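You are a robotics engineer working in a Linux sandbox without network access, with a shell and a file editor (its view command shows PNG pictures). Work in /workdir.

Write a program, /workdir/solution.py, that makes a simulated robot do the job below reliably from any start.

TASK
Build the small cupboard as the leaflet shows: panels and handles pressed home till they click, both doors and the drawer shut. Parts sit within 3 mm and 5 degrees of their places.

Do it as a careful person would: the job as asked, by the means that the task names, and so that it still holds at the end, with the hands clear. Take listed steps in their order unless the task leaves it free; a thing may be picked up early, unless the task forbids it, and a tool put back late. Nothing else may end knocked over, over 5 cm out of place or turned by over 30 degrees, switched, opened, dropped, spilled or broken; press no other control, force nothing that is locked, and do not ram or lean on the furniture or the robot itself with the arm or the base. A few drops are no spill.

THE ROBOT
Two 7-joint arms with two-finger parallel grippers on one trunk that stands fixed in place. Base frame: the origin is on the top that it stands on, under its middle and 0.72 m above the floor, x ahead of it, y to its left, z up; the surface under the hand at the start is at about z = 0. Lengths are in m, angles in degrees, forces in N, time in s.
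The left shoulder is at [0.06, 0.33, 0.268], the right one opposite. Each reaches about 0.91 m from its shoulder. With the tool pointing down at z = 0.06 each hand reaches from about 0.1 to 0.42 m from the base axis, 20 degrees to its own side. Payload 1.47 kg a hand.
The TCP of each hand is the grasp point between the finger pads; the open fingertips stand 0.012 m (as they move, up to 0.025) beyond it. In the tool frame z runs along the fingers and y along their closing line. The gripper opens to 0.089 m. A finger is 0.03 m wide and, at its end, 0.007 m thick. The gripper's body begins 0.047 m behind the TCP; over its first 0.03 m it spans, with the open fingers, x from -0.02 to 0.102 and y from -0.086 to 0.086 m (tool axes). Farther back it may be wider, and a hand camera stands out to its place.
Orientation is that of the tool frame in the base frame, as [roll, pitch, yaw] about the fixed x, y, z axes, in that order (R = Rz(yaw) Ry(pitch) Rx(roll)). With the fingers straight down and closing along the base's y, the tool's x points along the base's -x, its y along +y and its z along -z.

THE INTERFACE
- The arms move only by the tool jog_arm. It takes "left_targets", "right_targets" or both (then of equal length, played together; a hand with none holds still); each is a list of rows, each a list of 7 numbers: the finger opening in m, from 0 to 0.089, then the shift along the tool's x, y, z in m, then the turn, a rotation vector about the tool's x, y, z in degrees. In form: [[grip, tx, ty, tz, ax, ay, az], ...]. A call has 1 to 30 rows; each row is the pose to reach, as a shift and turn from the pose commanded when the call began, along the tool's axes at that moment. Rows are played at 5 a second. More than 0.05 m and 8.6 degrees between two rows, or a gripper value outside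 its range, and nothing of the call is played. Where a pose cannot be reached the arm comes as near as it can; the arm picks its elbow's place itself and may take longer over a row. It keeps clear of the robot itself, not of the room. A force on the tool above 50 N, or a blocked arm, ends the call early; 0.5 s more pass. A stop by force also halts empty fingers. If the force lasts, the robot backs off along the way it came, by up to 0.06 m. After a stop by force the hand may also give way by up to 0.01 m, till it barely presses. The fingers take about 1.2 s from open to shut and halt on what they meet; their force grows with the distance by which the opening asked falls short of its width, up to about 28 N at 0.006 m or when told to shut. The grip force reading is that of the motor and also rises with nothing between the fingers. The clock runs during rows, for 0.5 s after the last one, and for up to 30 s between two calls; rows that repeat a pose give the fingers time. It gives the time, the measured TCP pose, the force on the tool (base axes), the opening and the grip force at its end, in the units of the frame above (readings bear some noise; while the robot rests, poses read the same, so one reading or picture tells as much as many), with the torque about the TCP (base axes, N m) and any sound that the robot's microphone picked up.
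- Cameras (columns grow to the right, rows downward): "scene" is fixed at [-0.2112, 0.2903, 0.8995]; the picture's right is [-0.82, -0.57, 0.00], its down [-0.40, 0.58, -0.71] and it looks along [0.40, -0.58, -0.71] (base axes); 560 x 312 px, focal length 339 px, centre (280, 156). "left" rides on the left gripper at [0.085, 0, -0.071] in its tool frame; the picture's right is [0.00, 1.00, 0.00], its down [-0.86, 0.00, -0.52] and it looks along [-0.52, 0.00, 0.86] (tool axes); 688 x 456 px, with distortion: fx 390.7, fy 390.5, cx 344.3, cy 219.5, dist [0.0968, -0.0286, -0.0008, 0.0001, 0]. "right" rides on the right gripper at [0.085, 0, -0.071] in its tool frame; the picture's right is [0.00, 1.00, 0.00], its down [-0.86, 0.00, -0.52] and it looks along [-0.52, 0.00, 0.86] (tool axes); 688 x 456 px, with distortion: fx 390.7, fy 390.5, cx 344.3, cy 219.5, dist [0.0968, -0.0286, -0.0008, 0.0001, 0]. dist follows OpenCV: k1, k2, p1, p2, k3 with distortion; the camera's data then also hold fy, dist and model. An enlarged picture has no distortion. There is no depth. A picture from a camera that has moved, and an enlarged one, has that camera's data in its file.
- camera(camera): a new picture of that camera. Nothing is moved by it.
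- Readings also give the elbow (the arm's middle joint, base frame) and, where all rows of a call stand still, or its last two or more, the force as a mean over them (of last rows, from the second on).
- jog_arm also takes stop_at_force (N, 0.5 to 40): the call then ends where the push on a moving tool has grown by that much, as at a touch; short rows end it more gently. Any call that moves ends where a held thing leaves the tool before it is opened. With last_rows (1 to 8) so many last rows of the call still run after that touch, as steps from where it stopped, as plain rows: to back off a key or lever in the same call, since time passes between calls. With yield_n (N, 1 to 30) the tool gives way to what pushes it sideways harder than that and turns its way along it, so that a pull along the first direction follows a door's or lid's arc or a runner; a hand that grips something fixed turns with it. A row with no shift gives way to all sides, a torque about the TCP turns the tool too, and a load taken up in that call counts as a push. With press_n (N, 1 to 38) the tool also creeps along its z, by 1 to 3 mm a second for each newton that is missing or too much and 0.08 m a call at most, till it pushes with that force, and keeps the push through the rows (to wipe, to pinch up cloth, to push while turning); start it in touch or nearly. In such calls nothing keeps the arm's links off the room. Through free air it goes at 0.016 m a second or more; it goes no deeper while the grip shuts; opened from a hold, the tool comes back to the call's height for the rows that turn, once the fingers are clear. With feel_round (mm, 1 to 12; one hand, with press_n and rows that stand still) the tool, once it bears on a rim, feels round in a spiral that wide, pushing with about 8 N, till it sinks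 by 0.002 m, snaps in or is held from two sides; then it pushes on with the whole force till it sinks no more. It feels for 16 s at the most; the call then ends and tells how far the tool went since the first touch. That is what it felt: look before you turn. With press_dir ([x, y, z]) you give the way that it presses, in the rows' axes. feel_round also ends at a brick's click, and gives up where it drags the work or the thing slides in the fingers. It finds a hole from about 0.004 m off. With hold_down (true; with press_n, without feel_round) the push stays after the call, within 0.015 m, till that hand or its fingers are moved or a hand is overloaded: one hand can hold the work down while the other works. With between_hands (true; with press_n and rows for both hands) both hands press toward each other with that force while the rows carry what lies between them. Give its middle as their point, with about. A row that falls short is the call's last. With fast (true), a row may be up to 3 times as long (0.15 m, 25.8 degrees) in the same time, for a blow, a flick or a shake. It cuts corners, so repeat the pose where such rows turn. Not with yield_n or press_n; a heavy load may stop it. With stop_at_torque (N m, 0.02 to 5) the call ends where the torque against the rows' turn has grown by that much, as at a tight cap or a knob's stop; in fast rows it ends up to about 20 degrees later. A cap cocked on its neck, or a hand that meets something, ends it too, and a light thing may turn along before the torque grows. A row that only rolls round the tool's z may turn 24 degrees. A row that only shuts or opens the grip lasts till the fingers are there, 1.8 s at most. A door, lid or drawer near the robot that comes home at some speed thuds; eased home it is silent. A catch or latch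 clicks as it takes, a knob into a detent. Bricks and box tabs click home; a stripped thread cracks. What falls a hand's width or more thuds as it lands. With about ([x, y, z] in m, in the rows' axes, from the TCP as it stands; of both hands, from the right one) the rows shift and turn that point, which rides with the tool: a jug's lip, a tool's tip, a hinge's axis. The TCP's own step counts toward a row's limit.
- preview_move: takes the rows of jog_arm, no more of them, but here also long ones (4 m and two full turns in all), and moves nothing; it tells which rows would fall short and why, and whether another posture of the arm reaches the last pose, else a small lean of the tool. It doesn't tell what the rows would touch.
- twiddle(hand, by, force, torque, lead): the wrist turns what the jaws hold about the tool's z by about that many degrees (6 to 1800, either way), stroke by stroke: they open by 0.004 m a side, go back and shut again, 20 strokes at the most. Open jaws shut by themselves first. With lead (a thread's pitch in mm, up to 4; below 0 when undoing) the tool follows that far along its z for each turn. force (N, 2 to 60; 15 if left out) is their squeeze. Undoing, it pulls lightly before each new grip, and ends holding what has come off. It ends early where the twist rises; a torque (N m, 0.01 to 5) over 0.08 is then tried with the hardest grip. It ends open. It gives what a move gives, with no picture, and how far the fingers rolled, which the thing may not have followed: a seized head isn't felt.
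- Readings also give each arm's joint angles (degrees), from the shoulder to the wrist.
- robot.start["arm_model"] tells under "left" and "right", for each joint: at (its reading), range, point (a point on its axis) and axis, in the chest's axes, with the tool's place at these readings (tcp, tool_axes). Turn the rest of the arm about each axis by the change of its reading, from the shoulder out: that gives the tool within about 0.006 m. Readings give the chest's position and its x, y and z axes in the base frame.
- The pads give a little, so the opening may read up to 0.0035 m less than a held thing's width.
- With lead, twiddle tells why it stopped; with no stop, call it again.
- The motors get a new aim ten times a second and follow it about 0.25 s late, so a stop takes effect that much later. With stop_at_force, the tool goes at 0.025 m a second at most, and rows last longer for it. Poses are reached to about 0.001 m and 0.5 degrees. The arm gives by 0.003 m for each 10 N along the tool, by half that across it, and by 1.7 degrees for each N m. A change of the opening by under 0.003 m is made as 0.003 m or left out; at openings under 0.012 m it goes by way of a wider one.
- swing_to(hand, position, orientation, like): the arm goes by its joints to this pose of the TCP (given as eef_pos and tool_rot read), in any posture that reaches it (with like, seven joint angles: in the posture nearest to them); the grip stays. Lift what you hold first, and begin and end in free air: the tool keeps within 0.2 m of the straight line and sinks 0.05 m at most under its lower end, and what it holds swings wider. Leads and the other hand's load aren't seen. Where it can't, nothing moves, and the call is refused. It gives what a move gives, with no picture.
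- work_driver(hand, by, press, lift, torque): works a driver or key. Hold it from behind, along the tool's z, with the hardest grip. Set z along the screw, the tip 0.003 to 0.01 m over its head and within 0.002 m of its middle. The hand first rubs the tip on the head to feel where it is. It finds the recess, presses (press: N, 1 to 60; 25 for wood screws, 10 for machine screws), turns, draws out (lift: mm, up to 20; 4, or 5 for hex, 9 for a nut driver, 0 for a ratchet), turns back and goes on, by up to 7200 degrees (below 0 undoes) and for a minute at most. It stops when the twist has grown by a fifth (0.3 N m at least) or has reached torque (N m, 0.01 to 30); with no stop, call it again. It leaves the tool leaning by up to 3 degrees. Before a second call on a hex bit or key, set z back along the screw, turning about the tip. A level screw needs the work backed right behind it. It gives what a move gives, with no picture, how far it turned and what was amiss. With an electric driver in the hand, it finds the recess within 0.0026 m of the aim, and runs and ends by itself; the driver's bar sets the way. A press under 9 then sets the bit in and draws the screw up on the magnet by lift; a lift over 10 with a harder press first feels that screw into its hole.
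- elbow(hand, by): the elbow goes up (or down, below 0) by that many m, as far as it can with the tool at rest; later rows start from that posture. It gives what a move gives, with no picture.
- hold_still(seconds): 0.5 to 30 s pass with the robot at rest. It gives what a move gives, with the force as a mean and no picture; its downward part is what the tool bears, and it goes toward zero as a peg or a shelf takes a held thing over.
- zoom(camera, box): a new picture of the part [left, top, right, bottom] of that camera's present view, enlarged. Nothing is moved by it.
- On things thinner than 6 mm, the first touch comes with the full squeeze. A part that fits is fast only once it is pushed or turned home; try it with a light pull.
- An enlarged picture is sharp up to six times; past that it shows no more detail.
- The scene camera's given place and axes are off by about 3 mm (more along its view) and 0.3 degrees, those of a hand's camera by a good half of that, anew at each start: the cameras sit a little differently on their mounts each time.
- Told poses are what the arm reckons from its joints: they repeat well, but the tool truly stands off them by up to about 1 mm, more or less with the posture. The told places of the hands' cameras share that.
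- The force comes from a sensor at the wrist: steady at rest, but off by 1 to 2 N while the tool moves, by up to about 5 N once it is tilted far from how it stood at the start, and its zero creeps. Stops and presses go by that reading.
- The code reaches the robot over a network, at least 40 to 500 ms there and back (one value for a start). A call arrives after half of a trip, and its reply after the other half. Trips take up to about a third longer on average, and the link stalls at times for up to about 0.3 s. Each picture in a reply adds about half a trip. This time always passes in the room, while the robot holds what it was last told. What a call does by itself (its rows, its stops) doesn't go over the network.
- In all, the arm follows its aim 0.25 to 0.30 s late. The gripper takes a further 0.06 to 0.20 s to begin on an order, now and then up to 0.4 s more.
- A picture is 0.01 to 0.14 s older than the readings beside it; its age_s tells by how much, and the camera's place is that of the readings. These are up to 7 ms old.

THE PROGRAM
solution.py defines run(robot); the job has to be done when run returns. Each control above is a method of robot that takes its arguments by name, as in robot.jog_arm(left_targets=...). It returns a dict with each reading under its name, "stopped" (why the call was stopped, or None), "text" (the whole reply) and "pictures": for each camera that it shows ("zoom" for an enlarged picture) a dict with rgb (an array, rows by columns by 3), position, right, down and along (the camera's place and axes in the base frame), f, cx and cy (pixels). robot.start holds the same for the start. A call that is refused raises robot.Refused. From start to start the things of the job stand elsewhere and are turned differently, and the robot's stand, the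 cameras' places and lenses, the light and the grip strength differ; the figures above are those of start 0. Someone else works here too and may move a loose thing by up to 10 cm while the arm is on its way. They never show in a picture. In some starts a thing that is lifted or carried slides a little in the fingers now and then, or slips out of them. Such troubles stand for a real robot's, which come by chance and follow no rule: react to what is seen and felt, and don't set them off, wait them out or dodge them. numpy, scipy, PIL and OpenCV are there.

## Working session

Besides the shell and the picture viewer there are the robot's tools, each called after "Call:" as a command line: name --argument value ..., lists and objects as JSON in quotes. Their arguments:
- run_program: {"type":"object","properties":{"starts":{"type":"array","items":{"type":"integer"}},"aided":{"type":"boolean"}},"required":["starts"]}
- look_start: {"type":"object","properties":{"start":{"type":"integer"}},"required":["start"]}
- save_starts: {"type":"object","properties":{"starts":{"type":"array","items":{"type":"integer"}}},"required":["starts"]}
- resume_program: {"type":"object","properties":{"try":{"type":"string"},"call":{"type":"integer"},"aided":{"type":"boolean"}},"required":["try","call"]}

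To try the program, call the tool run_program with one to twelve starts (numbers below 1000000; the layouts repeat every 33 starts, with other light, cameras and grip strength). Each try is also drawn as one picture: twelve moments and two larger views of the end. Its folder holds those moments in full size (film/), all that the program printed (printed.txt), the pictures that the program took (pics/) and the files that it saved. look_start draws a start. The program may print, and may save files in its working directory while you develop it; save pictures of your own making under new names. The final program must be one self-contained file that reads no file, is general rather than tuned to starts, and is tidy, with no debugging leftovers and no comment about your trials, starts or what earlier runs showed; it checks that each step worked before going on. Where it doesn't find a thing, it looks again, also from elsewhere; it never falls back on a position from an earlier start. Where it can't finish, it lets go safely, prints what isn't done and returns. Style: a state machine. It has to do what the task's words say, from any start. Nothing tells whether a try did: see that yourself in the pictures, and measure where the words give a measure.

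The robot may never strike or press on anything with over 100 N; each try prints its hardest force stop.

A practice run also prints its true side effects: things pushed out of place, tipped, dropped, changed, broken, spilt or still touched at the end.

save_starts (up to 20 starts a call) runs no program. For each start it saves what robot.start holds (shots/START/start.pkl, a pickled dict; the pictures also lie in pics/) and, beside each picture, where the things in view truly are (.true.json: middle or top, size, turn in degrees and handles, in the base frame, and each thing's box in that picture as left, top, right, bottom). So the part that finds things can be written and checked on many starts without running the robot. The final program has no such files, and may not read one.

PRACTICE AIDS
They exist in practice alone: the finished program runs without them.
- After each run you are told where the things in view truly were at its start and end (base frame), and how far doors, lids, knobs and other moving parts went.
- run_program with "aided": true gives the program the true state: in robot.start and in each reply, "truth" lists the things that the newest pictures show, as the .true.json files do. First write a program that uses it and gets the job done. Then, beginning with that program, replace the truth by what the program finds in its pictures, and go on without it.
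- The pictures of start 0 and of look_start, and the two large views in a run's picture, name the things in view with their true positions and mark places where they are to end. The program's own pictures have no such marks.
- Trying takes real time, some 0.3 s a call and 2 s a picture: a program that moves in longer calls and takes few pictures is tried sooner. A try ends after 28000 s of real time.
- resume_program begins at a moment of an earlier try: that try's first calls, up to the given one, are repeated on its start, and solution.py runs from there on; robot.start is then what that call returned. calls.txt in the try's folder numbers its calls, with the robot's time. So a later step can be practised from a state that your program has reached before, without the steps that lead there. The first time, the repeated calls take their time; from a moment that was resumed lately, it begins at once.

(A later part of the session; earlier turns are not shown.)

```bash
cd /workdir && cat dev/mk.sh dev/dryall.sh dev/s.sh; (dev/mk.sh; nohup dev/dryall.sh 0 32 > /tmp/dry.log 2>&1 &) ; cat src/09_build.py
```

```text
#!/bin/bash
# mk.sh : dev build ; mk.sh final : clean build ; mk.sh RUNPREFIX CALL : dev build that resumes from runs/RUN*/state_CALL.pkl
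cd /workdir
if [ "$1" = final ]; then cat src/0*.py > solution.py; else cat src/0*.py dev/hooks.py > solution.py
if [ -n "$2" ]; then echo "RESUME='$(ls /workdir/runs/$1*/state_$2.pkl)'" >> solution.py; tail -1 solution.py; fi; fi
python -m py_compile solution.py && rm -rf __pycache__ && wc -l solution.py
#!/bin/bash
export OMP_NUM_THREADS=1 OPENBLAS_NUM_THREADS=1; cd /workdir
(python -W ignore dev/dry.py $(seq $1 2 $2) > /tmp/a.txt & python -W ignore dev/dry.py $(seq $(($1+1)) 2 $2) > /tmp/b.txt; wait); cat /tmp/a.txt /tmp/b.txt | sed 's/calls.*slow [0-9.]*//' | cut -c1-150 > /tmp/c.txt
#!/bin/bash
# s.sh RUN : short story of the troubles in a run
f=$(ls -d /workdir/runs/$1*)/out.txt
grep -E 'FAULT|Trouble|^  confirm|PLAN|is in\.|drag|REFUSED|applied [1-9]|Traceback|Error|NOT SEEN' $f | sed -E 's/^#([0-9]+) t[0-9]+ PLAN .* (l|r)[a-z]+ g([0-9]+) cost ([0-9.]+) final (.).*\] ?(THEN )?(g[0-9]+)?$/\2\3=\7\5/; s/=T/F/; s/=F/>/; s/^The (.*) is in\./[\1]/; s/Trouble: (the )?/!/; s/ of the fingers//; s/dropped on purpose.//; s/^  confirm [a-z ]+(True|False) ([-0-9]+)\.. ([-0-9]+)\.. ([-0-9]+)\.. y\S+ t([0-9]+)\.. \S+/@\1(\2,\3,\4 t\5)/; s/.*sounded .* applied/slid/; s/.*observe (.*) \[.*\] \[.*q(\S+) .*NOT SEEN/?\2/; s/^ +#([0-9]+) . drag z([0-9.]+) F(\[.*\]).*/drag\2\3/' | uniq | tr -s ' ' | tr '\n' ' ' | sed -E 's/\] ([lr][0-9]+F )*\[/, /g' | fold -w 4000; echo
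2602 solution.py
# ---------------------------------------------------------------- handling the parts

ENTERED = 4.5 * MM
AROUND = sorted(product(np.arange(-2, 3) * 1.8, np.arange(-2, 3) * 1.6), key=np.linalg.norm)
HARDEST = 46


class Hands(Planner):
    """Takes, puts down and presses."""

    def take(self, move):
        """Looks at the thing from behind its grasp, grips it, and lifts it clear or has the other hand let go."""
        thing, arm, grasp, giver = move.thing, move.arm, move.grasp, self.other(move.arm)
        self.spread(arm, grasp.opening)
        for _ in range(2):
            expected = thing.pose
            self.approach(arm, thing, grasp, move.taking)
            if not self.observe(thing, arm, 0.35 if thing.seen_by else SEEN) and not giver.presenting:
                thing.lost, self.insert.lost = True, thing.pocket is not None
                raise Trouble(f"the {thing.kind.name} is not where it was")
            if gap(expected, thing.pose)[0] < 6 * MM:
                break
        tool, thing.seen_by = thing.pose @ grasp.tool, None
        above = thing.corners[:, 2].max() + 8 * MM - lowest(moved(arm.hand(), tool))
        near = tool @ shift(z=-np.clip(above / max(-tool[2, 2], 0.5), 0.015, 0.05))
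        if clearance(moved(arm.hand(), [near, tool]), self.obstacles(arm, [thing])) < -1.5 * MM:
            raise Trouble(f"the {thing.kind.name} has to be taken in another way")
        arm.settle(near)
        if arm.feel(frame((arm.aim - near)[:3, 3]) @ tool, 4, 4 * MM) and gap(arm.pose, tool)[0] > 2.5 * MM:
            arm.slide(near)
            raise Trouble(f"something is in the way of the fingers at the {thing.kind.name}")
        arm.grip(0)
        if abs(arm.width - grasp.width) > 3 * MM:
            arm.grip(grasp.opening)
            arm.slide(near)
            raise Trouble(f"the fingers missed the {thing.kind.name}")
        off = inverse(arm.pose) @ tool
        seat = shift(off[0, 3], 0, off[2, 3]) @ turn("y", np.degrees(rotation_vector(off)[1])) @ inverse(grasp.tool)
        arm.load = Load(thing, grasp, seat, None if giver.presenting else thing.pose)
        if giver.presenting:
            self.let_go(giver)
        elif thing is self.cupboard:
            arm.slide(LOW[0] @ arm.aim, 2 * MM)
        else:
            way, thing.pocket = UP if thing.pocket is None else thing.pose[:3, 2], None
            arm.slide(frame(way * 0.035) @ arm.aim, 8 * MM)

    def approach(self, arm, thing, grasp, joints):
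        """Goes to where the camera sees the thing well: backed off from the grasp, and beside a thin thing."""
        tool, hand = thing.pose @ grasp.tool, arm.hand()
        size = np.ptp(apply(inverse(tool), thing.corners)[:, :2], axis=0)
        obstacles = self.obstacles(arm, planning=True)
        aside = np.sign(self.insert.pose[:3, 1] @ tool[:3, 1]) * 0.06 * (size[1] < 0.025 < size[0] / 2)
        for back, side in product((0.085 + 0.7 * size.min(), 0.085, 0.05), (-aside, aside, 0)):
            pose = tool @ shift(0, side, -back)
            chain = self.follow(arm, [tool, tool @ shift(z=-back / 2), pose], hand, obstacles, joints)
            if chain and clearance(moved(hand, pose), obstacles) > (5 * MM if side else 0):
                return self.travel(arm, pose, chain[-1])
        raise Trouble(f"the {arm.side} arm cannot get at the {thing.kind.name}")

    def look_across(self, arm):
        """Has the other camera measure how far the load has slid between the fingers."""
        load, thing, other = arm.load, arm.load.thing, self.other(arm)
        middle, obstacles, hand = thing.middle, self.obstacles(other), hand_solids(WIDE)
        screens, offers = np.vstack([arm.links(arm.joints), MAST, *[each.solids for each in self.standing()]]), []
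        for azimuth, tilt, distance in product(range(0, 360, 15), (70, 55), (0.27, 0.36, 0.48)):
            vantage = looking(middle, distance, azimuth, tilt)
            eye = (vantage @ CAMERA)[:3, 3]
            facing = abs(unit(eye - middle) @ arm.pose[:3, 1])
            if (facing > 0.4 and distances(np.linspace(middle, eye, 12)[2:], screens).min() > 0.035
                    and clearance(moved(hand, vantage), obstacles) > 0.03
                    and (chain := self.follow(other, [vantage], hand, obstacles))):
                offers.append((strain(chain[0]) + distance - 4 * facing, vantage, chain[0]))
        self.spread(other, WIDE)
        for _, vantage, joints in sorted(offers, key=by_merit)[:6]:
            with suppress(Trouble):
                self.travel(other, vantage, joints, alone=False)
                break
        else:
            return
        self.observe(thing, other)
        seat = inverse(arm.pose) @ thing.pose
        seat = shift(y=(load.seat - seat)[1, 3]) @ seat
        if np.abs(apply(seat - load.seat, thing.kind.shape.corners)).max() > 2.5 * MM:
            load.seat = seat
        self.park(other)

    def lower(self, arm, goal, shifts):
        """Lets the load sink to the goal, shifted this way and that till it gets there. Gives what the
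        force read before the touch, or None."""
        for x, y in shifts:
            arm.settle(arm.holding(mm(z=14) @ goal @ mm(x, y)))
            rest, arm.heard = arm.force, ""
            for force in (3.5, 6, 8):
                touched = arm.feel(shift(z=-arm.height(goal) - 5 * MM) @ arm.aim, force)
                if not touched or not 2.5 * MM < arm.height(goal) < 6.5 * MM:
                    break
            if touched and (arm.height(goal) < ENTERED or "snap" in arm.heard):
                return rest
            if not touched:
                break
        arm.slide(mm(z=14 - arm.height(goal) / MM) @ arm.aim)
        return None

    def sound(self, arm, ledge):
        """Lowers the load onto a ledge, to learn how far it has slid down between the fingers."""
        above = mm(z=6) @ ledge
        if arm.feel(arm.holding(above), 3, 4 * MM) or arm.feel(arm.holding(mm(z=-4) @ ledge), 2.5):
            slid = arm.height(ledge)
            if MM < slid < 0.04:
                arm.load.seat = inverse(arm.pose) @ shift(z=-slid) @ arm.pose @ arm.load.seat
        arm.slide(arm.holding(above) if arm.height(above) < 0 else mm(z=6) @ arm.aim)

    def let_go(self, arm):
        """Opens the fingers and backs off."""
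        load, arm.load, arm.presenting = arm.load, None, False
        load.thing.seen_by = None
        arm.grip(load.grasp.opening)
        arm.slide(arm.aim @ mm(z=-50), 10 * MM)

    def put_down(self, arm, goal, joints=None):
        """Sets the load down on the table, in a pocket or on the cupboard."""
        thing = arm.load.thing
        pocket = self.pocket_at(thing.kind, goal)
        if thing is self.cupboard:
            arm.slide(arm.holding(LOW[0] @ goal), 8 * MM)
        else:
            self.travel(arm, arm.holding(mm(z=60) @ goal @ mm(y=0 if pocket is None else 9)), joints)
        if pocket is not None:
            goal = self.insert.pose @ pocket
            for shifts in (AROUND[:9], AROUND):
                self.sound(arm, goal @ mm(0, 9, 10.4) @ shift(z=-thing.kind.shape.bounds[0, 2]))
                arm.slide(arm.holding(mm(z=24) @ goal))
                if not arm.feel(arm.holding(mm(z=14) @ goal), 4) and self.lower(arm, goal, shifts) is not None:
                    break
                arm.slide(arm.holding(mm(z=140) @ goal), 0.015)
                self.look_across(arm)
            else:
                raise Trouble(f"the {thing.kind.name} does not go into its pocket")
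        elif thing is self.cupboard or not arm.feel(arm.holding(mm(z=14) @ goal), 4, 4 * MM):
            arm.feel(arm.holding(mm(z=-4) @ goal), 2.5)
        thing.pose, thing.pocket = shift(*(arm.pose @ arm.load.seat - goal)[:2, 3]) @ goal, pocket
        self.let_go(arm)

    def lay_aside(self, arm):
        """Lets the load go on bare table, as low as the grasp allows; failing that, on what is under it."""
        thing, kind, obstacles = arm.load.thing, arm.load.thing.kind, self.obstacles(arm, planning=True)
        hand = np.vstack([hand_solids(arm.load.grasp.opening), arm.hand()[HAND_SIZE:]])
        rests = [turn("x", tilt) @ turn("z", yaw) @ rest @ twin for tilt, yaw, rest, twin in product(
            (0, 45, 65, 90), (0, 90, 180, 270), kind.rests() if thing is not self.cupboard else (), kind.twins)]
        rests = [shift(z=MM - lowest(moved(hand, arm.holding(rest)))) @ rest for rest in rests]
        rests.sort(key=lambda rest: apply(rest, kind.shape.middle)[2] + 3 * lowest(moved(kind.shape.solids, rest)))
        for rest, spot, yaw in product(rests[:10], self.clearings(thing), range(0, 360, 45)):
            tools = [arm.holding(mm(z=z) @ kind.laid(rest, spot, yaw)) for z in (60, 0)]
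            if clearance(moved(hand, tools), obstacles) > 0 and (chain := self.follow(arm, tools, hand, obstacles)):
                with suppress(Trouble):
                    self.travel(arm, tools[0], chain[0])
                break
        arm.feel(shift(z=-lowest(moved(hand, arm.aim)) - 4 * MM) @ arm.aim, 3, 3 * MM)
        thing.lost = True
        self.let_go(arm)

    def press(self, arm, most, rest):
        """Pushes down ever harder till it clicks, keeps the push straight, and eases it again. `rest` is
        what the force read before the touch."""
        start = arm.pose
        for force in np.linspace(most / 5, most, 5):
            goal = frame(-arm.give((UP * force - arm.force + rest) * [0.5, 0.5, 1])) @ arm.aim
            if "snap" in arm.heard or gap(arm.pose, start)[0] > 0.015 or not arm.jog(line(arm.aim, goal, MM) + [goal]):
                break
        arm.jog([frame(arm.give(arm.force - rest)) @ arm.aim] * 2)
        return "snap" in arm.heard

    def point_at(self, thing, spot, way, run=0.0, leans=(0,), heading=None):
        """Brings the shut fingers of a hand 12 mm before a spot that is to be touched along `way` and moved
        by `run`, and gives that arm. The hand leans about the x axis of the cupboard, or of `heading`."""
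        hand, offers = hand_solids(0), []
        tip = apply(shift(z=fingertips(0)), corners_of(np.array([[-16, -7, 0], [16, 7, 0]]) * MM))
        heading = frame(rotation=self.cupboard.pose[:3, :3]) if heading is None else heading
        for arm, lean, yaw in product(self.arms, leans, (0, 90, 180, 270)):
            tool = heading @ turn("x", lean) @ turn("z", yaw) @ DOWN
            ends = apply(tool, tip)
            tool[:3, 3] = spot - ends[ends @ way > np.max(ends @ way) - MM].mean(0)
            poses = [frame(ahead) @ tool for ahead in (-12 * MM * way, -4 * MM * way, run - 2 * MM * way)]
            obstacles = self.obstacles(arm, [thing], planning=True)
            room = min(clearance(moved(hand, poses), obstacles), clearance(moved(hand, poses[:2]), thing.solids))
            if room > MM and (chain := self.follow(arm, poses, hand, obstacles)):
                effort = strain(chain[0]) + np.abs(chain[0] - arm.joints).max() / 200
                offers.append((effort + (arm is not self.cupboard.seen_by), arm, poses[0], chain[0]))
        if not offers:
            return None
        _, arm, start, joints = min(offers, key=by_merit)
        self.spread(arm, 0)
        self.travel(arm, start, joints)
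        arm.settle(start)
        return arm


# ---------------------------------------------------------------- the state machine

PATIENCE = 12


class Builder(Hands):
    """Each state is a method that does its part of the work and gives the next state."""

    def __init__(self, robot):
        super().__init__(robot)
        self.steps, self.done = steps_of_leaflet(), []
        self.surveyed, self.checked = False, True
        self.part = self.move = self.twin = self.placed = None
        self.troubles, self.misses = Counter(), 0

    def run(self):
        state = self.choose
        while state:
            try:
                state = state()
            except (Trouble, Slip) as trouble:
                print(f"Trouble: {trouble}.")
                self.troubles[len(self.done)] += trouble.weight
                if self.move:
                    self.failures[self.move.thing, self.move.arm, self.move.grasp] += 1
                state = self.recover if self.troubles[len(self.done)] < PATIENCE else None
        self.finish()

    @property
    def step(self):
        return self.steps[0]

    def seat(self, offset=np.eye(4)):
        """Where the part is to go, moved by `offset` in the cupboard's axes."""
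        return self.cupboard.pose @ offset @ self.step.seat @ self.twin

    def choose(self):
        if not self.surveyed:
            return self.look_around
        if any(thing.lost for thing in self.things):
            return self.search
        if self.placed:
            return self.press_home if self.step.push else self.shut
        if not self.checked:
            return self.check
        if not self.steps:
            return None
        seat = (self.cupboard.pose @ self.step.seat)[:3, 3]
        self.part = min([thing for thing in self.things if thing.kind is self.step.kind],
                        key=lambda thing: (thing.pocket is not None, np.linalg.norm(thing.middle - seat)))
        if move := self.plan(self.part, self.step):
            self.move = move
        return self.measure if move else self.rescue

    def rescue(self):
        """Takes a part that lies badly by whatever grasp fits, and lays it on bare table."""
        part, others, offers = self.part, self.blockers(self.part), []
        if part.pocket is not None:
            raise Impasse(f"no hand can bring the {part.kind.name} to its seat")
        downward = [grasp for grasp in spare_grasps(part.kind) if (part.pose @ grasp.tool)[2, 2] < 0]
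        for (arm, grasp), (cost, joints) in self.holds(part, part.pose, among=downward).items():
            room = clearance(moved(hand_solids(grasp.opening), part.pose @ grasp.tool @ BACKING), others, 6 * MM)
            cost += 2 * self.failures[part, arm, grasp] - 0.5 * room / MM
            offers.append((cost, Move(part, arm, grasp, joints, None, None, cost)))
        if not offers:
            return self.drag
        self.move = min(offers, key=by_merit)[1]
        self.take(self.move)
        self.lay_aside(self.move.arm)
        raise Trouble(f"the {part.kind.name} lay so badly that it had to be laid out anew")

    def drag(self):
        """Pulls a part that no hand can take a little way into the open, with shut fingers on its top."""
        part, shape = self.part, self.part.kind.shape
        others = np.vstack([self.blockers(part), *[arm.links(arm.joints)[:1] for arm in self.arms]])
        tops = apply(part.pose, shape.skin[shape.normal @ part.pose[2, :3] > 0.5])
        spot = max(tops, key=lambda top: 4 * top[2] - np.linalg.norm((top - part.middle)[:2]))
        spots, runs = self.clearings(part), []
        for heading in turn("z", np.arange(0, 360, 30)):
            run = -0.05 * heading[:3, 1]
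            rooms = [clearance(moved(part.solids, frame(share * run)), others, 0.1) for share in (0, 0.3, 0.6, 1)]
            if min(rooms) > min(rooms[0], 0.01) - 2 * MM and len(spots):
                runs.append((0.3 * np.linalg.norm(spots - spot - run, axis=1).min() - rooms[-1], run, heading))
        for _, run, heading in sorted(runs, key=by_merit):
            if arm := self.point_at(part, spot, -UP, run, (0, 20, 40), heading):
                part.lost = True
                if arm.feel(mm(z=-17) @ arm.aim, 2.5):
                    arm.feel(frame(run - 0.7 * MM * UP) @ arm.aim, 8, 4 * MM)
                arm.slide(mm(z=20) @ arm.aim)
                part.pose = frame(run) @ part.pose
                raise Trouble(f"the {part.kind.name} lay where no hand could take it")
        raise Impasse(f"no hand can bring the {part.kind.name} to its seat")

    def look_around(self):
        if missing := self.survey(self.troubles[0] % 4):
            raise Trouble("not found: " + ", ".join(missing))
        self.surveyed = True
        return self.choose

    def search(self):
        self.cupboard.seen_by = self.insert.seen_by = None
        self.checked = not self.done
        for thing in self.things:
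            if thing.lost:
                self.find(thing)
        return self.choose

    def measure(self):
        """Has the hand that is to carry the part measure where it comes from and where it goes."""
        move, last = self.move, self.move.then or self.move
        for arm in (self.other(move.arm), move.arm):
            if not arm.lens.calibrated:
                self.calibrate(arm)
        racking = self.pocket_at(move.thing.kind, last.goal) is not None
        for base, arm in ((self.insert, last.arm if racking else move.thing.pocket is not None and move.arm),
                          (self.cupboard, last.final and last.arm)):
            if arm and base.seen_by is not arm:
                vantages = self.vantages(base, [arm]) or self.vantages(base)
                if vantages and base.seen_by is not vantages[0][0]:
                    self.inspect(base, vantages)
                    return self.choose
        return self.fetch

    def fetch(self):
        move = self.move
        turned = inverse(self.cupboard.pose @ self.step.seat) @ move.goal
        self.twin, self.misses = min(move.thing.kind.twins, key=lambda twin: gap(twin, turned)[1]), 0
        self.take(move)
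        return self.present if move.then else self.bring if move.final else self.lay_over

    def present(self):
        """Holds the part out for the other hand to take."""
        arm = self.move.arm
        self.travel(arm, arm.holding(self.move.goal), self.move.putting)
        arm.presenting, self.move = True, self.move.then
        return self.fetch

    def lay_over(self):
        self.put_down(self.move.arm, self.move.goal, self.move.putting)
        return self.choose

    def bring(self):
        arm, step = self.move.arm, self.step
        self.travel(arm, arm.holding(self.seat(step.way[0])), self.move.putting)
        if step.ledge is not None:
            self.sound(arm, self.seat(step.ledge))
        if arm.feel(arm.holding(self.seat(step.way[-1])), 5, 5 * MM):
            return self.realign
        return {CLIP: self.fit_clip, DRAWER: self.slide_drawer}.get(step.kind, self.insert_part)

    def realign(self):
        """After a miss: backs the part out, and measures anew how it is held and where it is to go."""
        arm = self.move.arm
        self.misses += 1
        back = self.seat(self.step.way[0])[:3, 3] - (arm.pose @ arm.load.seat)[:3, 3]
        for share in ([1, 1, 0], [0, 0, 1]) if self.step.kind is DRAWER else ([0, 0, 1], [1, 1, 0]):
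            arm.slide(frame(back * share) @ arm.aim, 0.015)
        self.cupboard.seen_by = None
        if self.misses > (2 if self.step.kind in RACKED else 1):
            raise Trouble(f"the {self.step.kind.name} does not go into its seat")
        self.travel(arm, mm(z=max(0, 130 - self.step.way[0][2, 3] / MM)) @ arm.aim, arm.joints)
        self.look_across(arm)
        if self.step.kind not in (*BOARDS, DRAWER):     # these hide the cupboard from the hand's own camera
            self.inspect(self.cupboard, self.vantages(self.cupboard, [arm]) or self.vantages(self.cupboard))
        return self.bring

    def insert_part(self):
        arm, step = self.move.arm, self.step
        rest = self.lower(arm, self.seat(), AROUND if self.misses else AROUND[:13])
        if rest is None:
            return self.realign
        clicked = step.push and self.press(arm, step.push, rest)
        return self.release if clicked or arm.height(self.seat()) < 3.5 * MM else self.realign

    def fit_clip(self):
        """The clip goes in tipped, till its low end meets the notch's end, and is then brought level."""
        arm, step = self.move.arm, self.step
        side = np.sign(step.seat[0, 3])
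        pivot = step.seat @ mm(18 * side, 0, 13)

        def tipped(x, y, z, angle=8):
            return arm.holding(self.seat(mm(x * side, y, z) @ pivot @ turn("y", angle * side) @ inverse(pivot)))

        for y in (0, 1.3, -1.3, 2.6, -2.6):
            arm.settle(tipped(-2, y, 20))
            rest, arm.heard = arm.force, ""
            if not arm.feel(tipped(-2, y, 2.5), 3):
                break
        else:
            return self.realign
        for x in (0, 2, -2):
            rows = ((-1, 8), (0.3, 8), (1.5, 8), (1.5, 6), (1.5, 4), (1, 2), (0.5, 0), (0, 0), (0, 0))
            arm.jog([tipped(x + ahead, y, 2.5, angle) for ahead, angle in rows], stop_at_force=8)
            arm.feel(tipped(x, y, -2, 0), 4)
            if arm.height(self.seat()) < 3.5 * MM:
                self.press(arm, step.push, rest)
                return self.release
            arm.trace([tipped(x, y, 7, 0), tipped(-2, y, 7), tipped(-2, y, 2.5)], 3 * MM)
        return self.realign

    def slide_drawer(self):
        """The drawer's back passes between shelf and top, and then between the sides. Where it catches,
        force and torque tell on which side."""
        arm, cupboard, aside = self.move.arm, self.cupboard.pose, np.zeros(3)
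        depth = DRAWER.shape.bounds[1, 1]

        def back():
            return apply(inverse(cupboard) @ arm.pose @ arm.load.seat, (0, depth, 0.026))

        def with_back_at(y):
            return arm.holding(self.seat(frame(aside) @ shift(0, y - depth - self.step.seat[1, 3], 1.5 * MM)))

        y = -0.062
        for _ in range(14):
            arm.settle(with_back_at(y - 3 * MM))
            force, torque = arm.force, arm.torque
            if not arm.nudge(with_back_at(max(y + 8 * MM, -0.036))):
                break
            lever = arm.pose[:3, 3] - apply(cupboard, back())
            push = (arm.force - force) @ cupboard[:3, :3]
            x, _, z = np.cross(Y, (arm.torque - torque + np.cross(lever, arm.force - force)) @ cupboard[:3, :3]) / -push[1]
            y = back()[1]
            arm.slide(with_back_at(y - 3 * MM))
            aside += MM * (1.3 * np.sign(x) * X if y > -0.051 and abs(x) > 0.045 else Z * (2 if z > -0.01 else -1.5))
        else:
            return self.realign
        arm.nudge(with_back_at((self.step.short @ self.step.seat)[1, 3] + depth), 5 * MM, 2)
        return self.release if back()[1] > -0.02 else self.realign

    def release(self):
        arm, step = self.move.arm, self.step
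        self.placed = arm.load.thing
        self.placed.pose = arm.pose @ arm.load.seat if step.kind is DRAWER else self.cupboard.pose @ step.seat
        if "snap" in arm.heard and step.push or step.kind in DOORS:
            self.count_in()
        self.let_go(arm)
        return self.choose

    def press_home(self):
        """Presses with shut fingers on a part that has not clicked in the hand."""
        for spot in self.step.spots:
            if arm := self.point_at(self.placed, apply(self.placed.pose, np.array(spot) * MM), -UP):
                rest, arm.heard = arm.force, ""
                if arm.feel(mm(z=-20) @ arm.aim, 4):
                    self.press(arm, HARDEST, rest)
                if "snap" in arm.heard:
                    self.count_in()
                arm.slide(mm(z=15) @ arm.aim)
                if not self.placed:
                    return self.choose
        self.placed.lost, self.placed = True, None
        raise Trouble(f"the {self.step.kind.name} does not click")

    def shut(self):
        """Pushes a door or the drawer to."""
        step, part, way = self.step, self.placed, self.cupboard.pose[:3, 1]
        step.pokes += 1
        for spot in np.roll(step.spots, step.pokes // 2, 0) * MM:
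            run = apply(self.cupboard.pose @ step.seat - part.pose, spot) @ way
            solid = distances(spot[None], part.kind.shape.solids).min() < 4 * MM
            if arm := solid and self.point_at(part, apply(part.pose, spot), way, run * way, (0, 12, 25, 45, 65)):
                if not arm.nudge(frame(way * (12 * MM + run - 4 * MM)) @ arm.aim, 6 * MM, 2):
                    arm.nudge(frame(way * (4 + 2 * step.pokes + 4 * (step.kind is DRAWER)) * MM) @ arm.aim)
                arm.slide(frame(-way * 0.015) @ arm.aim, 2 * MM)
                break
        self.count_in()
        return self.choose

    def count_in(self):
        """Books the placed part as one of the cupboard's."""
        print(f"The {self.step.kind.name} is in.")
        self.things.remove(self.placed)
        self.done.append(self.steps.pop(0))
        self.cupboard.kind, self.placed, self.checked = assembly(self.done), None, False

    def check(self):
        """Looks where the cupboard stands, and after work on its front whether doors and drawer are shut."""
        cupboard, arm, last = self.cupboard, self.move.arm, self.done[-1].kind
        front = last in (*DOORS, CLIP, DRAWER) and (self.vantages(cupboard, [arm], sides=FRONT)
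                                                    or self.vantages(cupboard, sides=FRONT))
        view = self.inspect(cupboard, front or self.vantages(cupboard, [arm]) or self.vantages(cupboard))
        for step in [step for step in self.done if front and not step.push]:
            group = [step] + [other for other in self.done if other.kind is CLIP and gap(other.seat, step.seat)[0] < 0.09
                              and step.kind in DOORS]
            kind = Kind(step.kind.name, joined([(each.kind, inverse(step.seat) @ each.seat) for each in group], 3))
            rest, seat = assembly([other for other in self.done if other not in group]), cupboard.pose @ step.seat
            others = np.vstack([self.blockers(cupboard), moved(rest.shape.solids, cupboard.pose)])
            freedom = (0.03, 1, 0.03, 0, 0, 0) if step.kind is DRAWER else (0.03, 0.03, 0.03, 0, 0, 1.5)
            merit, pose = locate(kind.shape, seat, [view], others, freedom, seat @ mm(37 * np.sign(step.seat[0, 3])))
            ajar = step.spots[0][1] * MM - apply(inverse(seat) @ pose, np.array(step.spots[0]) * MM)[1]
            gone = merit < 0.4 and len(group) == 1
            if gone or merit > 0.55 and ajar > (2 + 0.7 * step.pokes) * MM:
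                self.things.append(Thing(step.kind if gone else kind, pose, lost=gone))
                self.placed, cupboard.kind = None if gone else self.things[-1], rest
                self.done.remove(step)
                self.steps.insert(0, step)
                raise Trouble(f"the {step.kind.name} " + ("is not in its seat" if gone else "stands ajar"))
        self.checked = True
        return self.choose

    def recover(self):
        """Puts back what a hand holds, or lays it aside if that has failed."""
        self.left.presenting = self.right.presenting = False
        for arm in self.arms:
            if arm.load and arm.load.origin is None:
                self.lay_aside(arm)
            elif arm.load:
                origin, arm.load.origin = arm.load.origin, None
                self.put_down(arm, origin)
        return self.choose

    def finish(self):
        self.left.presenting = self.right.presenting = False
        for action, arm in product((self.lay_aside, self.park), self.arms):
            with suppress(Trouble, Slip):
                if arm.load or action == self.park:
                    action(arm)
        if self.steps:
            print("Not done:", ", ".join(step.kind.name for step in self.steps))
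        else:
            print("The cupboard is built." if self.checked else "The cupboard is built, but could not be looked over.")


def run(robot):
    Builder(robot).run()
```

```bash
cd /workdir && cat src/01_head.py src/03_arm.py
```

```text
"""Builds the small cupboard in the order of its leaflet, with two arms and their hand cameras."""
from collections import Counter
from contextlib import suppress
from dataclasses import dataclass, field, replace
from functools import cache
from itertools import permutations, product

import cv2
import numpy as np
from scipy.ndimage import uniform_filter1d
from scipy.optimize import least_squares
from scipy.spatial import ConvexHull
from scipy.spatial.transform import Rotation

MM = 1e-3
UP = np.array([0.0, 0.0, 1.0])


class Trouble(Exception):
    """A step did not work out."""
    weight = 1


class Impasse(Trouble):
    """A trouble that another try is unlikely to mend."""
    weight = 4


class Refusal(Trouble):
    """The robot does not make a move."""


class Slip(Exception):
    """A load has left the fingers, which ends whatever was under way."""
    weight = 1


# ---------------------------------------------------------------- frames (4 x 4 matrices)

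def frame(position=(0, 0, 0), rotation=None):
    T = np.eye(4)
    T[:3, 3] = position
    if rotation is not None:
        T[:3, :3] = rotation
    return T


def shift(x=0.0, y=0.0, z=0.0):
    return frame((x, y, z))


def mm(x=0.0, y=0.0, z=0.0):
    return shift(x * MM, y * MM, z * MM)


def turn(axis, degrees):
    """A turn about one axis; an array of angles gives an array of frames."""
    angle = np.radians(degrees)
    i, j = {"x": (1, 2), "y": (2, 0), "z": (0, 1)}[axis]
    T = np.zeros(np.shape(angle) + (4, 4)) + np.eye(4)
    T[..., i, i] = T[..., j, j] = np.cos(angle)
    T[..., j, i] = np.sin(angle)
    T[..., i, j] = -T[..., j, i]
    return T


def flat(x, y, yaw, z=0.0):
    return shift(x, y, z) @ turn("z", yaw)


def twist(v):
    """The frame of a shift and a rotation vector."""
    return frame(v[:3], cv2.Rodrigues(np.array(v[3:6], float))[0])


def inverse(T):
    return frame(-T[:3, :3].T @ T[:3, 3], T[:3, :3].T)


def apply(T, points):
    return np.asarray(points, float) @ T[:3, :3].T + T[:3, 3]


def rotation_vector(T):
    return Rotation.from_matrix(T[:3, :3]).as_rotvec()


def yaw_of(T):
    return np.degrees(np.arctan2(T[1, 0], T[0, 0]))


def tilt_of(T):
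    return np.degrees(np.arccos(np.clip(T[2, 2], -1, 1)))


def euler_angles(T):
    """Roll, pitch and yaw in degrees."""
    rest = turn("z", -yaw_of(T)) @ T
    return [*np.degrees(np.arctan2([-rest[1, 2], -rest[2, 0]], [rest[1, 1], rest[0, 0]])).tolist(), float(yaw_of(T))]


def gap(A, B):
    """Distance (m) and angle (degrees) between two frames."""
    cosine = (np.trace(A[:3, :3].T @ B[:3, :3]) - 1) / 2
    return np.linalg.norm(A[:3, 3] - B[:3, 3]), np.degrees(np.arccos(np.clip(cosine, -1, 1)))


def line(A, B, step=0.03):
    """Evenly spaced frames that lead from A to B, without A."""
    distance, angle = gap(A, B)
    count = int(max(1, np.ceil(distance / step), np.ceil(angle / 6)))
    spin = rotation_vector(inverse(A) @ B)
    return [frame(A[:3, 3] + share * (B[:3, 3] - A[:3, 3]), A[:3, :3] @ cv2.Rodrigues(share * spin)[0])
            for share in np.arange(1, count + 1) / count]


def wrap(degrees):
    return (degrees + 180) % 360 - 180


def unit(v):
    return v / np.maximum(np.linalg.norm(v, axis=-1, keepdims=True), 1e-12)


# ---------------------------------------------------------------- the arms

LINKS = np.array([[0, 0, 0], [0, 0, 0], [0, 0, 293], [52.5, 0, 0], [-77.5, 0, 342.5], [0, 0, 0], [-76, 0, 97]]) * MM
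FLANGE = shift(z=149.8 * MM) @ turn("z", 180)
DOWN = turn("y", 180)
CAMERA = shift(0.085, 0, -0.071) @ turn("y", -31.15) @ turn("z", 90)
WIDE = 0.089
SELF_GAP = 0.021
LOAD_GAP = 0.013
PALM = solids_of(box(23, 52, (-85, -45)), box(37, 53, (-180, -85)), box((-57, -33), 20, (-118, -82)),
                 box((78, 114), 14, (-100, -62)), box((37, 80), 6, (-128, -92)))
JOINT_GIVE = np.array([3.0, 1.1, 1.3, 0.95, 1.3, 2.3, 2.0]) * 1e-3
TOOL_GIVE = np.array([0.12, 0.12, 0.25]) * MM


def link_solids(s):
    """The solids of the first six links, each in its own frame; the two arms mirror each other."""
    return [solids_of(rod((0, 0, -330), (0, 0, 50), 50), rod((0, -128 * s, 0), (0, 50 * s, 0), 50)),
            solids_of(rod((0, -80 * s, -52), (0, -62 * s, 190), 52), rod((0, 0, 90), (0, 0, 300), 47)),
            solids_of(rod((52.5, -85 * s, 0), (52.5, 112 * s, 0), 50)),
            solids_of(rod((10, 65 * s, -40), (-95, 25 * s, 140), 45), rod((-77.5, 0, 50), (-77.5, 0, 250), 45)),
            solids_of(rod((0, -45 * s, 0), (0, 90 * s, 0), 45), rod((0, 20 * s, -170), (0, 75 * s, -20), 30)),
            solids_of(rod((42, 0, -5), (-118, 0, 15), 42), rod((-76, 0, -42), (-76, 0, 112), 42))]


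def fingertips(opening):
    """How far the fingertips stand beyond the TCP."""
    return np.interp(opening, [0, 0.02, 0.035, 0.06, WIDE], [24.3, 25.3, 24.6, 20.9, 12.0]) * MM


def finger_pieces(opening):
    """The two fingers' plates and ribs, and then their links."""
    half, tip = opening / 2 / MM, fingertips(opening) / MM
    parts = ((16, 0, 7, 42, 0), (8.5, 0, 14, 42, 8), (13, 3, 26, 70, 42), (6, 20, min(52, 87 - half), 95, 54))
    return [box(x, (s * (half + inner), s * (half + outer)), (tip - back, tip - front))
            for x, inner, outer, back, front in parts for s in (-1, 1)]


def finger_solids(opening):
    return solids_of(*finger_pieces(opening))


def hand_solids(opening):
    return np.vstack([finger_solids(opening), PALM])


HAND_SIZE = len(hand_solids(0))


@dataclass
class Lens:
    """What is learnt about a hand camera: its error on its mount and its colour balance."""
    mount: np.ndarray = field(default_factory=lambda: np.zeros(6))
    balance: np.ndarray = None
    calibrated: bool = False


class Arm:
    """One arm: its geometry, its latest readings and its plain moves."""

    def __init__(self, robot, side):
        self.robot, self.side = robot, side
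        model = robot.start["arm_model"][side]
        self.limits = np.array(model["range"]).T + [[7], [-7]]
        self.shoulder = np.add(robot.start["chest position"], model["point"][0])
        self.signs = np.where(np.arange(7) % 2, 1, np.sign(model["axis"][0][2]))
        self.solids = link_solids(np.sign(self.shoulder[1]))
        self.lens = Lens()
        self.load = None
        self.presenting = False
        self.heard = ""
        self._read(robot.start)
        self.aim = self.pose
        self.opening = min(self.width, WIDE)

    # ---- geometry

    def frames(self, joints):
        """The frames of the seven links and of the tool."""
        angles = np.moveaxis(np.asarray(joints) * self.signs, -1, 0)
        result = [frame(self.shoulder)]
        for k, (link, angle) in enumerate(zip(LINKS, angles)):
            result.append(result[-1] @ frame(link) @ turn("zy"[k % 2], angle))
        return result[1:] + [result[-1] @ FLANGE]

    def _posture(self, pose, roll, swivel):
        """Joint angles for given angles of the last and the third joint, and how far the forearm
        then is from standing square to the wrist's axis."""
        wrist = pose @ inverse(FLANGE) @ turn("z", -roll) @ frame(-LINKS[6])
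        x, y, z = np.moveaxis(wrist[..., :3, 3] - self.shoulder, -1, 0)
        upper, fore = complex(*(LINKS[2] + LINKS[3])[::-2]), complex(*LINKS[4][::-2])
        with np.errstate(invalid="ignore"):
            bend = np.arccos((x * x + y * y + z * z - abs(upper) ** 2 - abs(fore) ** 2) / (2 * abs(upper * fore)))
            elbow = np.where(bend > 0.25, bend, np.nan) + np.angle(upper / fore)
            span = upper + fore * np.exp(1j * elbow)
            aside, ahead = span.imag * np.sin(np.radians(swivel)), span.imag * np.cos(np.radians(swivel))
            out = np.sqrt(x * x + y * y - aside * aside)
        angles = [np.degrees(np.arctan2(y, x) - np.arctan2(aside, out)),
                  wrap(np.degrees(np.arctan2(out, z) - np.arctan2(ahead, span.real))), swivel, np.degrees(elbow)]
        forearm = turn("z", angles[0]) @ turn("y", angles[1]) @ turn("z", swivel) @ turn("y", angles[3])
        rest = np.swapaxes(forearm[..., :3, :3], -1, -2) @ wrist[..., :3, :3]
        angles += [np.degrees(np.arctan2(-rest[..., 0, 1], rest[..., 1, 1])),
                   np.degrees(np.arctan2(-rest[..., 2, 0], rest[..., 2, 2])), roll]
        return np.stack(np.broadcast_arrays(*angles), -1) * self.signs, rest[..., 2, 1]

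    def postures(self, pose):
        """Joint angles that reach a pose, the most relaxed first."""
        rolls, swivels = np.arange(-170.0, 171, 5), np.arange(-90.0, 91, 15)
        miss = self._posture(pose, rolls[:, None], swivels)[1]
        i, j = np.nonzero(miss[:-1] * miss[1:] <= 0)
        share = miss[i, j] / (miss[i, j] - miss[i + 1, j] + 1e-12)
        joints, miss = self._posture(pose, rolls[i] + 5 * share, swivels[j])
        joints = joints[np.all((joints > self.limits[0]) & (joints < self.limits[1]), 1) & (np.abs(miss) < 0.02)]
        return joints[np.argsort(strain(joints))]

    def links(self, joints, first=0):
        """The solids of the links from the given one on."""
        frames = self.frames(joints)
        return np.vstack([moved(self.solids[k], frames[k]) for k in range(first, 6)])

    def fits(self, joints, hand, obstacles, caution=1.0):
        """Whether in all these postures the links are clear of the obstacles, and the arm of itself."""
        frames = self.frames(joints)
        hand = np.vstack([hand[:HAND_SIZE], grown(hand[HAND_SIZE:], (LOAD_GAP - SELF_GAP) * caution)])
        for k in (0, 1, 3):
            back = np.linalg.inv(frames[k])
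            ends = [moved(hand, back @ frames[7])] + [moved(self.solids[j], back @ frames[j]) for j in range(k + 4, 6)]
            if clearance(np.vstack(ends), self.solids[k], 0.05) < SELF_GAP * caution:
                return False
        return clearance(self.links(joints, 1), obstacles, 0.03) > 0.01 * caution

    def hand(self):
        """The solids of the hand and its load, in the tool's frame."""
        if self.load is None:
            return hand_solids(self.opening)
        return np.vstack([hand_solids(self.width), moved(self.load.thing.kind.shape.solids, self.load.seat)])

    def holds(self, thing):
        return self.load is not None and self.load.thing is thing

    def holding(self, pose):
        """The tool's pose that brings the load to this one."""
        return pose @ inverse(self.load.seat)

    def height(self, pose):
        """How far the load stands above this pose."""
        return (self.pose @ self.load.seat - pose)[2, 3]

    def give(self, force):
        """How far the TCP yields to a force on it."""
        frames = self.frames(self.joints)
        axes = np.array([T[:3, 2 - k % 2] for k, T in enumerate(frames[:7])])
        levers = np.cross(axes, frames[7][:3, 3] - np.array([T[:3, 3] for T in frames[:7]]))
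        tool = self.pose[:3, :3]
        return levers.T @ (JOINT_GIVE * (levers @ force)) + tool @ (TOOL_GIVE * (tool.T @ force))

    # ---- moves

    def _read(self, reply):
        def get(name):
            return np.array(reply[f"{self.side}_{name}"], float)

        self.pose = frame(get("eef_pos"), Rotation.from_euler("xyz", get("tool_rot"), degrees=True).as_matrix())
        self.joints, self.width = get("joint angles"), float(get("width"))
        self.force = get("mean force" if f"{self.side}_mean force" in reply else "ft_force")
        self.torque, self.stopped = get("torque"), reply.get("stopped")
        self.heard += str(reply.get("heard") or "")
        if self.load:
            self.load.thing.pose = self.pose @ self.load.seat

    def _call(self, control, **arguments):
        try:
            self._read(getattr(self.robot, control)(**arguments))
        except self.robot.Refused as refusal:
            raise Refusal(f"the {self.side} arm cannot move as asked ({refusal})") from None
        if self.stopped:
            self.aim = self.pose
        if self.load is not None and self.width < self.load.grasp.width - 5 * MM:
            thing, self.load = self.load.thing, None
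            thing.lost = True
            raise Slip(f"the {thing.kind.name} slipped out of the fingers")

    def swing(self, joints, pose=None):
        """Turns all joints evenly to these angles: in stages, and by rows where a swing is refused. Tells
        whether the arm has taken that posture."""
        stages = int(np.max(np.abs(joints - self.joints) / [70, 50, 70, 70, 70, 70, 400])) + 1
        for stage in np.linspace(self.joints, joints, stages + 1)[1:]:
            goal = pose if pose is not None and np.allclose(stage, joints) else self.frames(stage)[7]
            try:
                self._call("swing_to", hand=self.side, position=goal[:3, 3].tolist(), orientation=euler_angles(goal),
                           like=stage.tolist())
            except Refusal:
                self.trace([*self.frames(np.linspace(self.joints, stage, 8)[1:-1])[7], goal])
            if self.stopped:
                raise Trouble(f"the {self.side} arm was stopped on its way ({self.stopped})")
            self.aim = goal
        return np.abs(self.joints - joints).max() < 35

    def jog(self, poses, **options):
        """Plays the poses as rows, and tells whether all of them were played."""
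        for start in range(0, len(poses), 30):
            part = poses[start:start + 30]
            steps = [inverse(self.aim) @ pose for pose in part]
            rows = [[self.opening, *T[:3, 3].tolist(), *np.degrees(rotation_vector(T)).tolist()] for T in steps]
            self._call("jog_arm", **{f"{self.side}_targets": rows}, **options)
            if self.stopped:
                return False
            self.aim = part[-1]
        return True

    def trace(self, poses, step=0.03):
        """Moves in straight lines from pose to pose."""
        if not self.jog([T for a, b in zip([self.aim, *poses], poses) for T in line(a, b, step)] + [poses[-1]]):
            raise Trouble(f"the {self.side} arm was stopped on its way ({self.stopped})")
        if gap(self.pose, self.aim)[0] > 0.012 + MM * np.linalg.norm(self.force):
            self.aim = self.pose
            raise Trouble(f"the {self.side} arm falls short of its goal")

    def slide(self, goal, step=0.03):
        self.trace([goal], step)

    def feel(self, goal, force=3.0, step=2 * MM):
        """Moves slowly towards the goal, and tells whether the hand met something on its way."""
        return not self.jog(line(self.aim, goal, step) + [goal], stop_at_force=force)

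    def nudge(self, goal, step=1.5 * MM, force=1.2):
        """The same for things that slide under a light push: the force is read at rest after each step."""
        way, rest = unit((goal - self.aim)[:3, 3]), self.force
        for pose in line(self.aim, goal, step):
            self.slide(pose)
            if (rest - self.force) @ way > force:
                return True
        return False

    def settle(self, goal, step=0.03):
        """Moves to the goal and makes up for most of what the arm falls short of it."""
        self.slide(goal, step)
        if gap(self.pose, goal)[0] > 0.5 * MM:
            self.slide(frame(0.6 * (goal - self.pose)[:3, 3]) @ self.aim)

    def grip(self, opening):
        if abs(opening - self.opening) > 0.5 * MM:
            self.opening = float(opening)
            self.jog([self.aim] * 2)

    def picture(self, points=None, margin=20):
        """An undistorted picture of the part of the camera's view that holds these points."""
        area = np.array([[0.0, 0.0], [688.0, 456.0]])
        if points is not None:
            local = apply(inverse(self.pose @ CAMERA), points)
            slopes = np.clip(local[:, :2] / np.maximum(local[:, 2:], 0.01), -1.2, 1.2)
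            square = np.sum(slopes * slopes, 1, keepdims=True)
            pixels = [344, 220] + 391 * slopes * (1 + 0.097 * square - 0.029 * square * square)
            area = np.clip([pixels.min(0) - margin, pixels.max(0) + margin], area[0] + [[0], [60]],
                           area[1] - [[60], [0]])
        return self.robot.zoom(camera=self.side, box=area.ravel().tolist())["pictures"]["zoom"]


def strain(joints):
    """How far postures are from a relaxed one."""
    _, _, swivel, elbow, forearm, _, roll = np.moveaxis(np.abs(joints), -1, 0)
    return (swivel + 0.5 * forearm + 0.1 * roll + 3 * np.maximum(0, forearm - 90)
            + np.maximum(0, 55 - elbow) + np.maximum(0, elbow - 160)) / 100


def nearest(choices, joints, most):
    """The postures in which no joint is farther than `most` from the given angles, the nearest first."""
    apart = np.abs(choices - joints)
    return choices[[k for k in np.argsort(apart.sum(1)) if apart[k].max() < most]]
```

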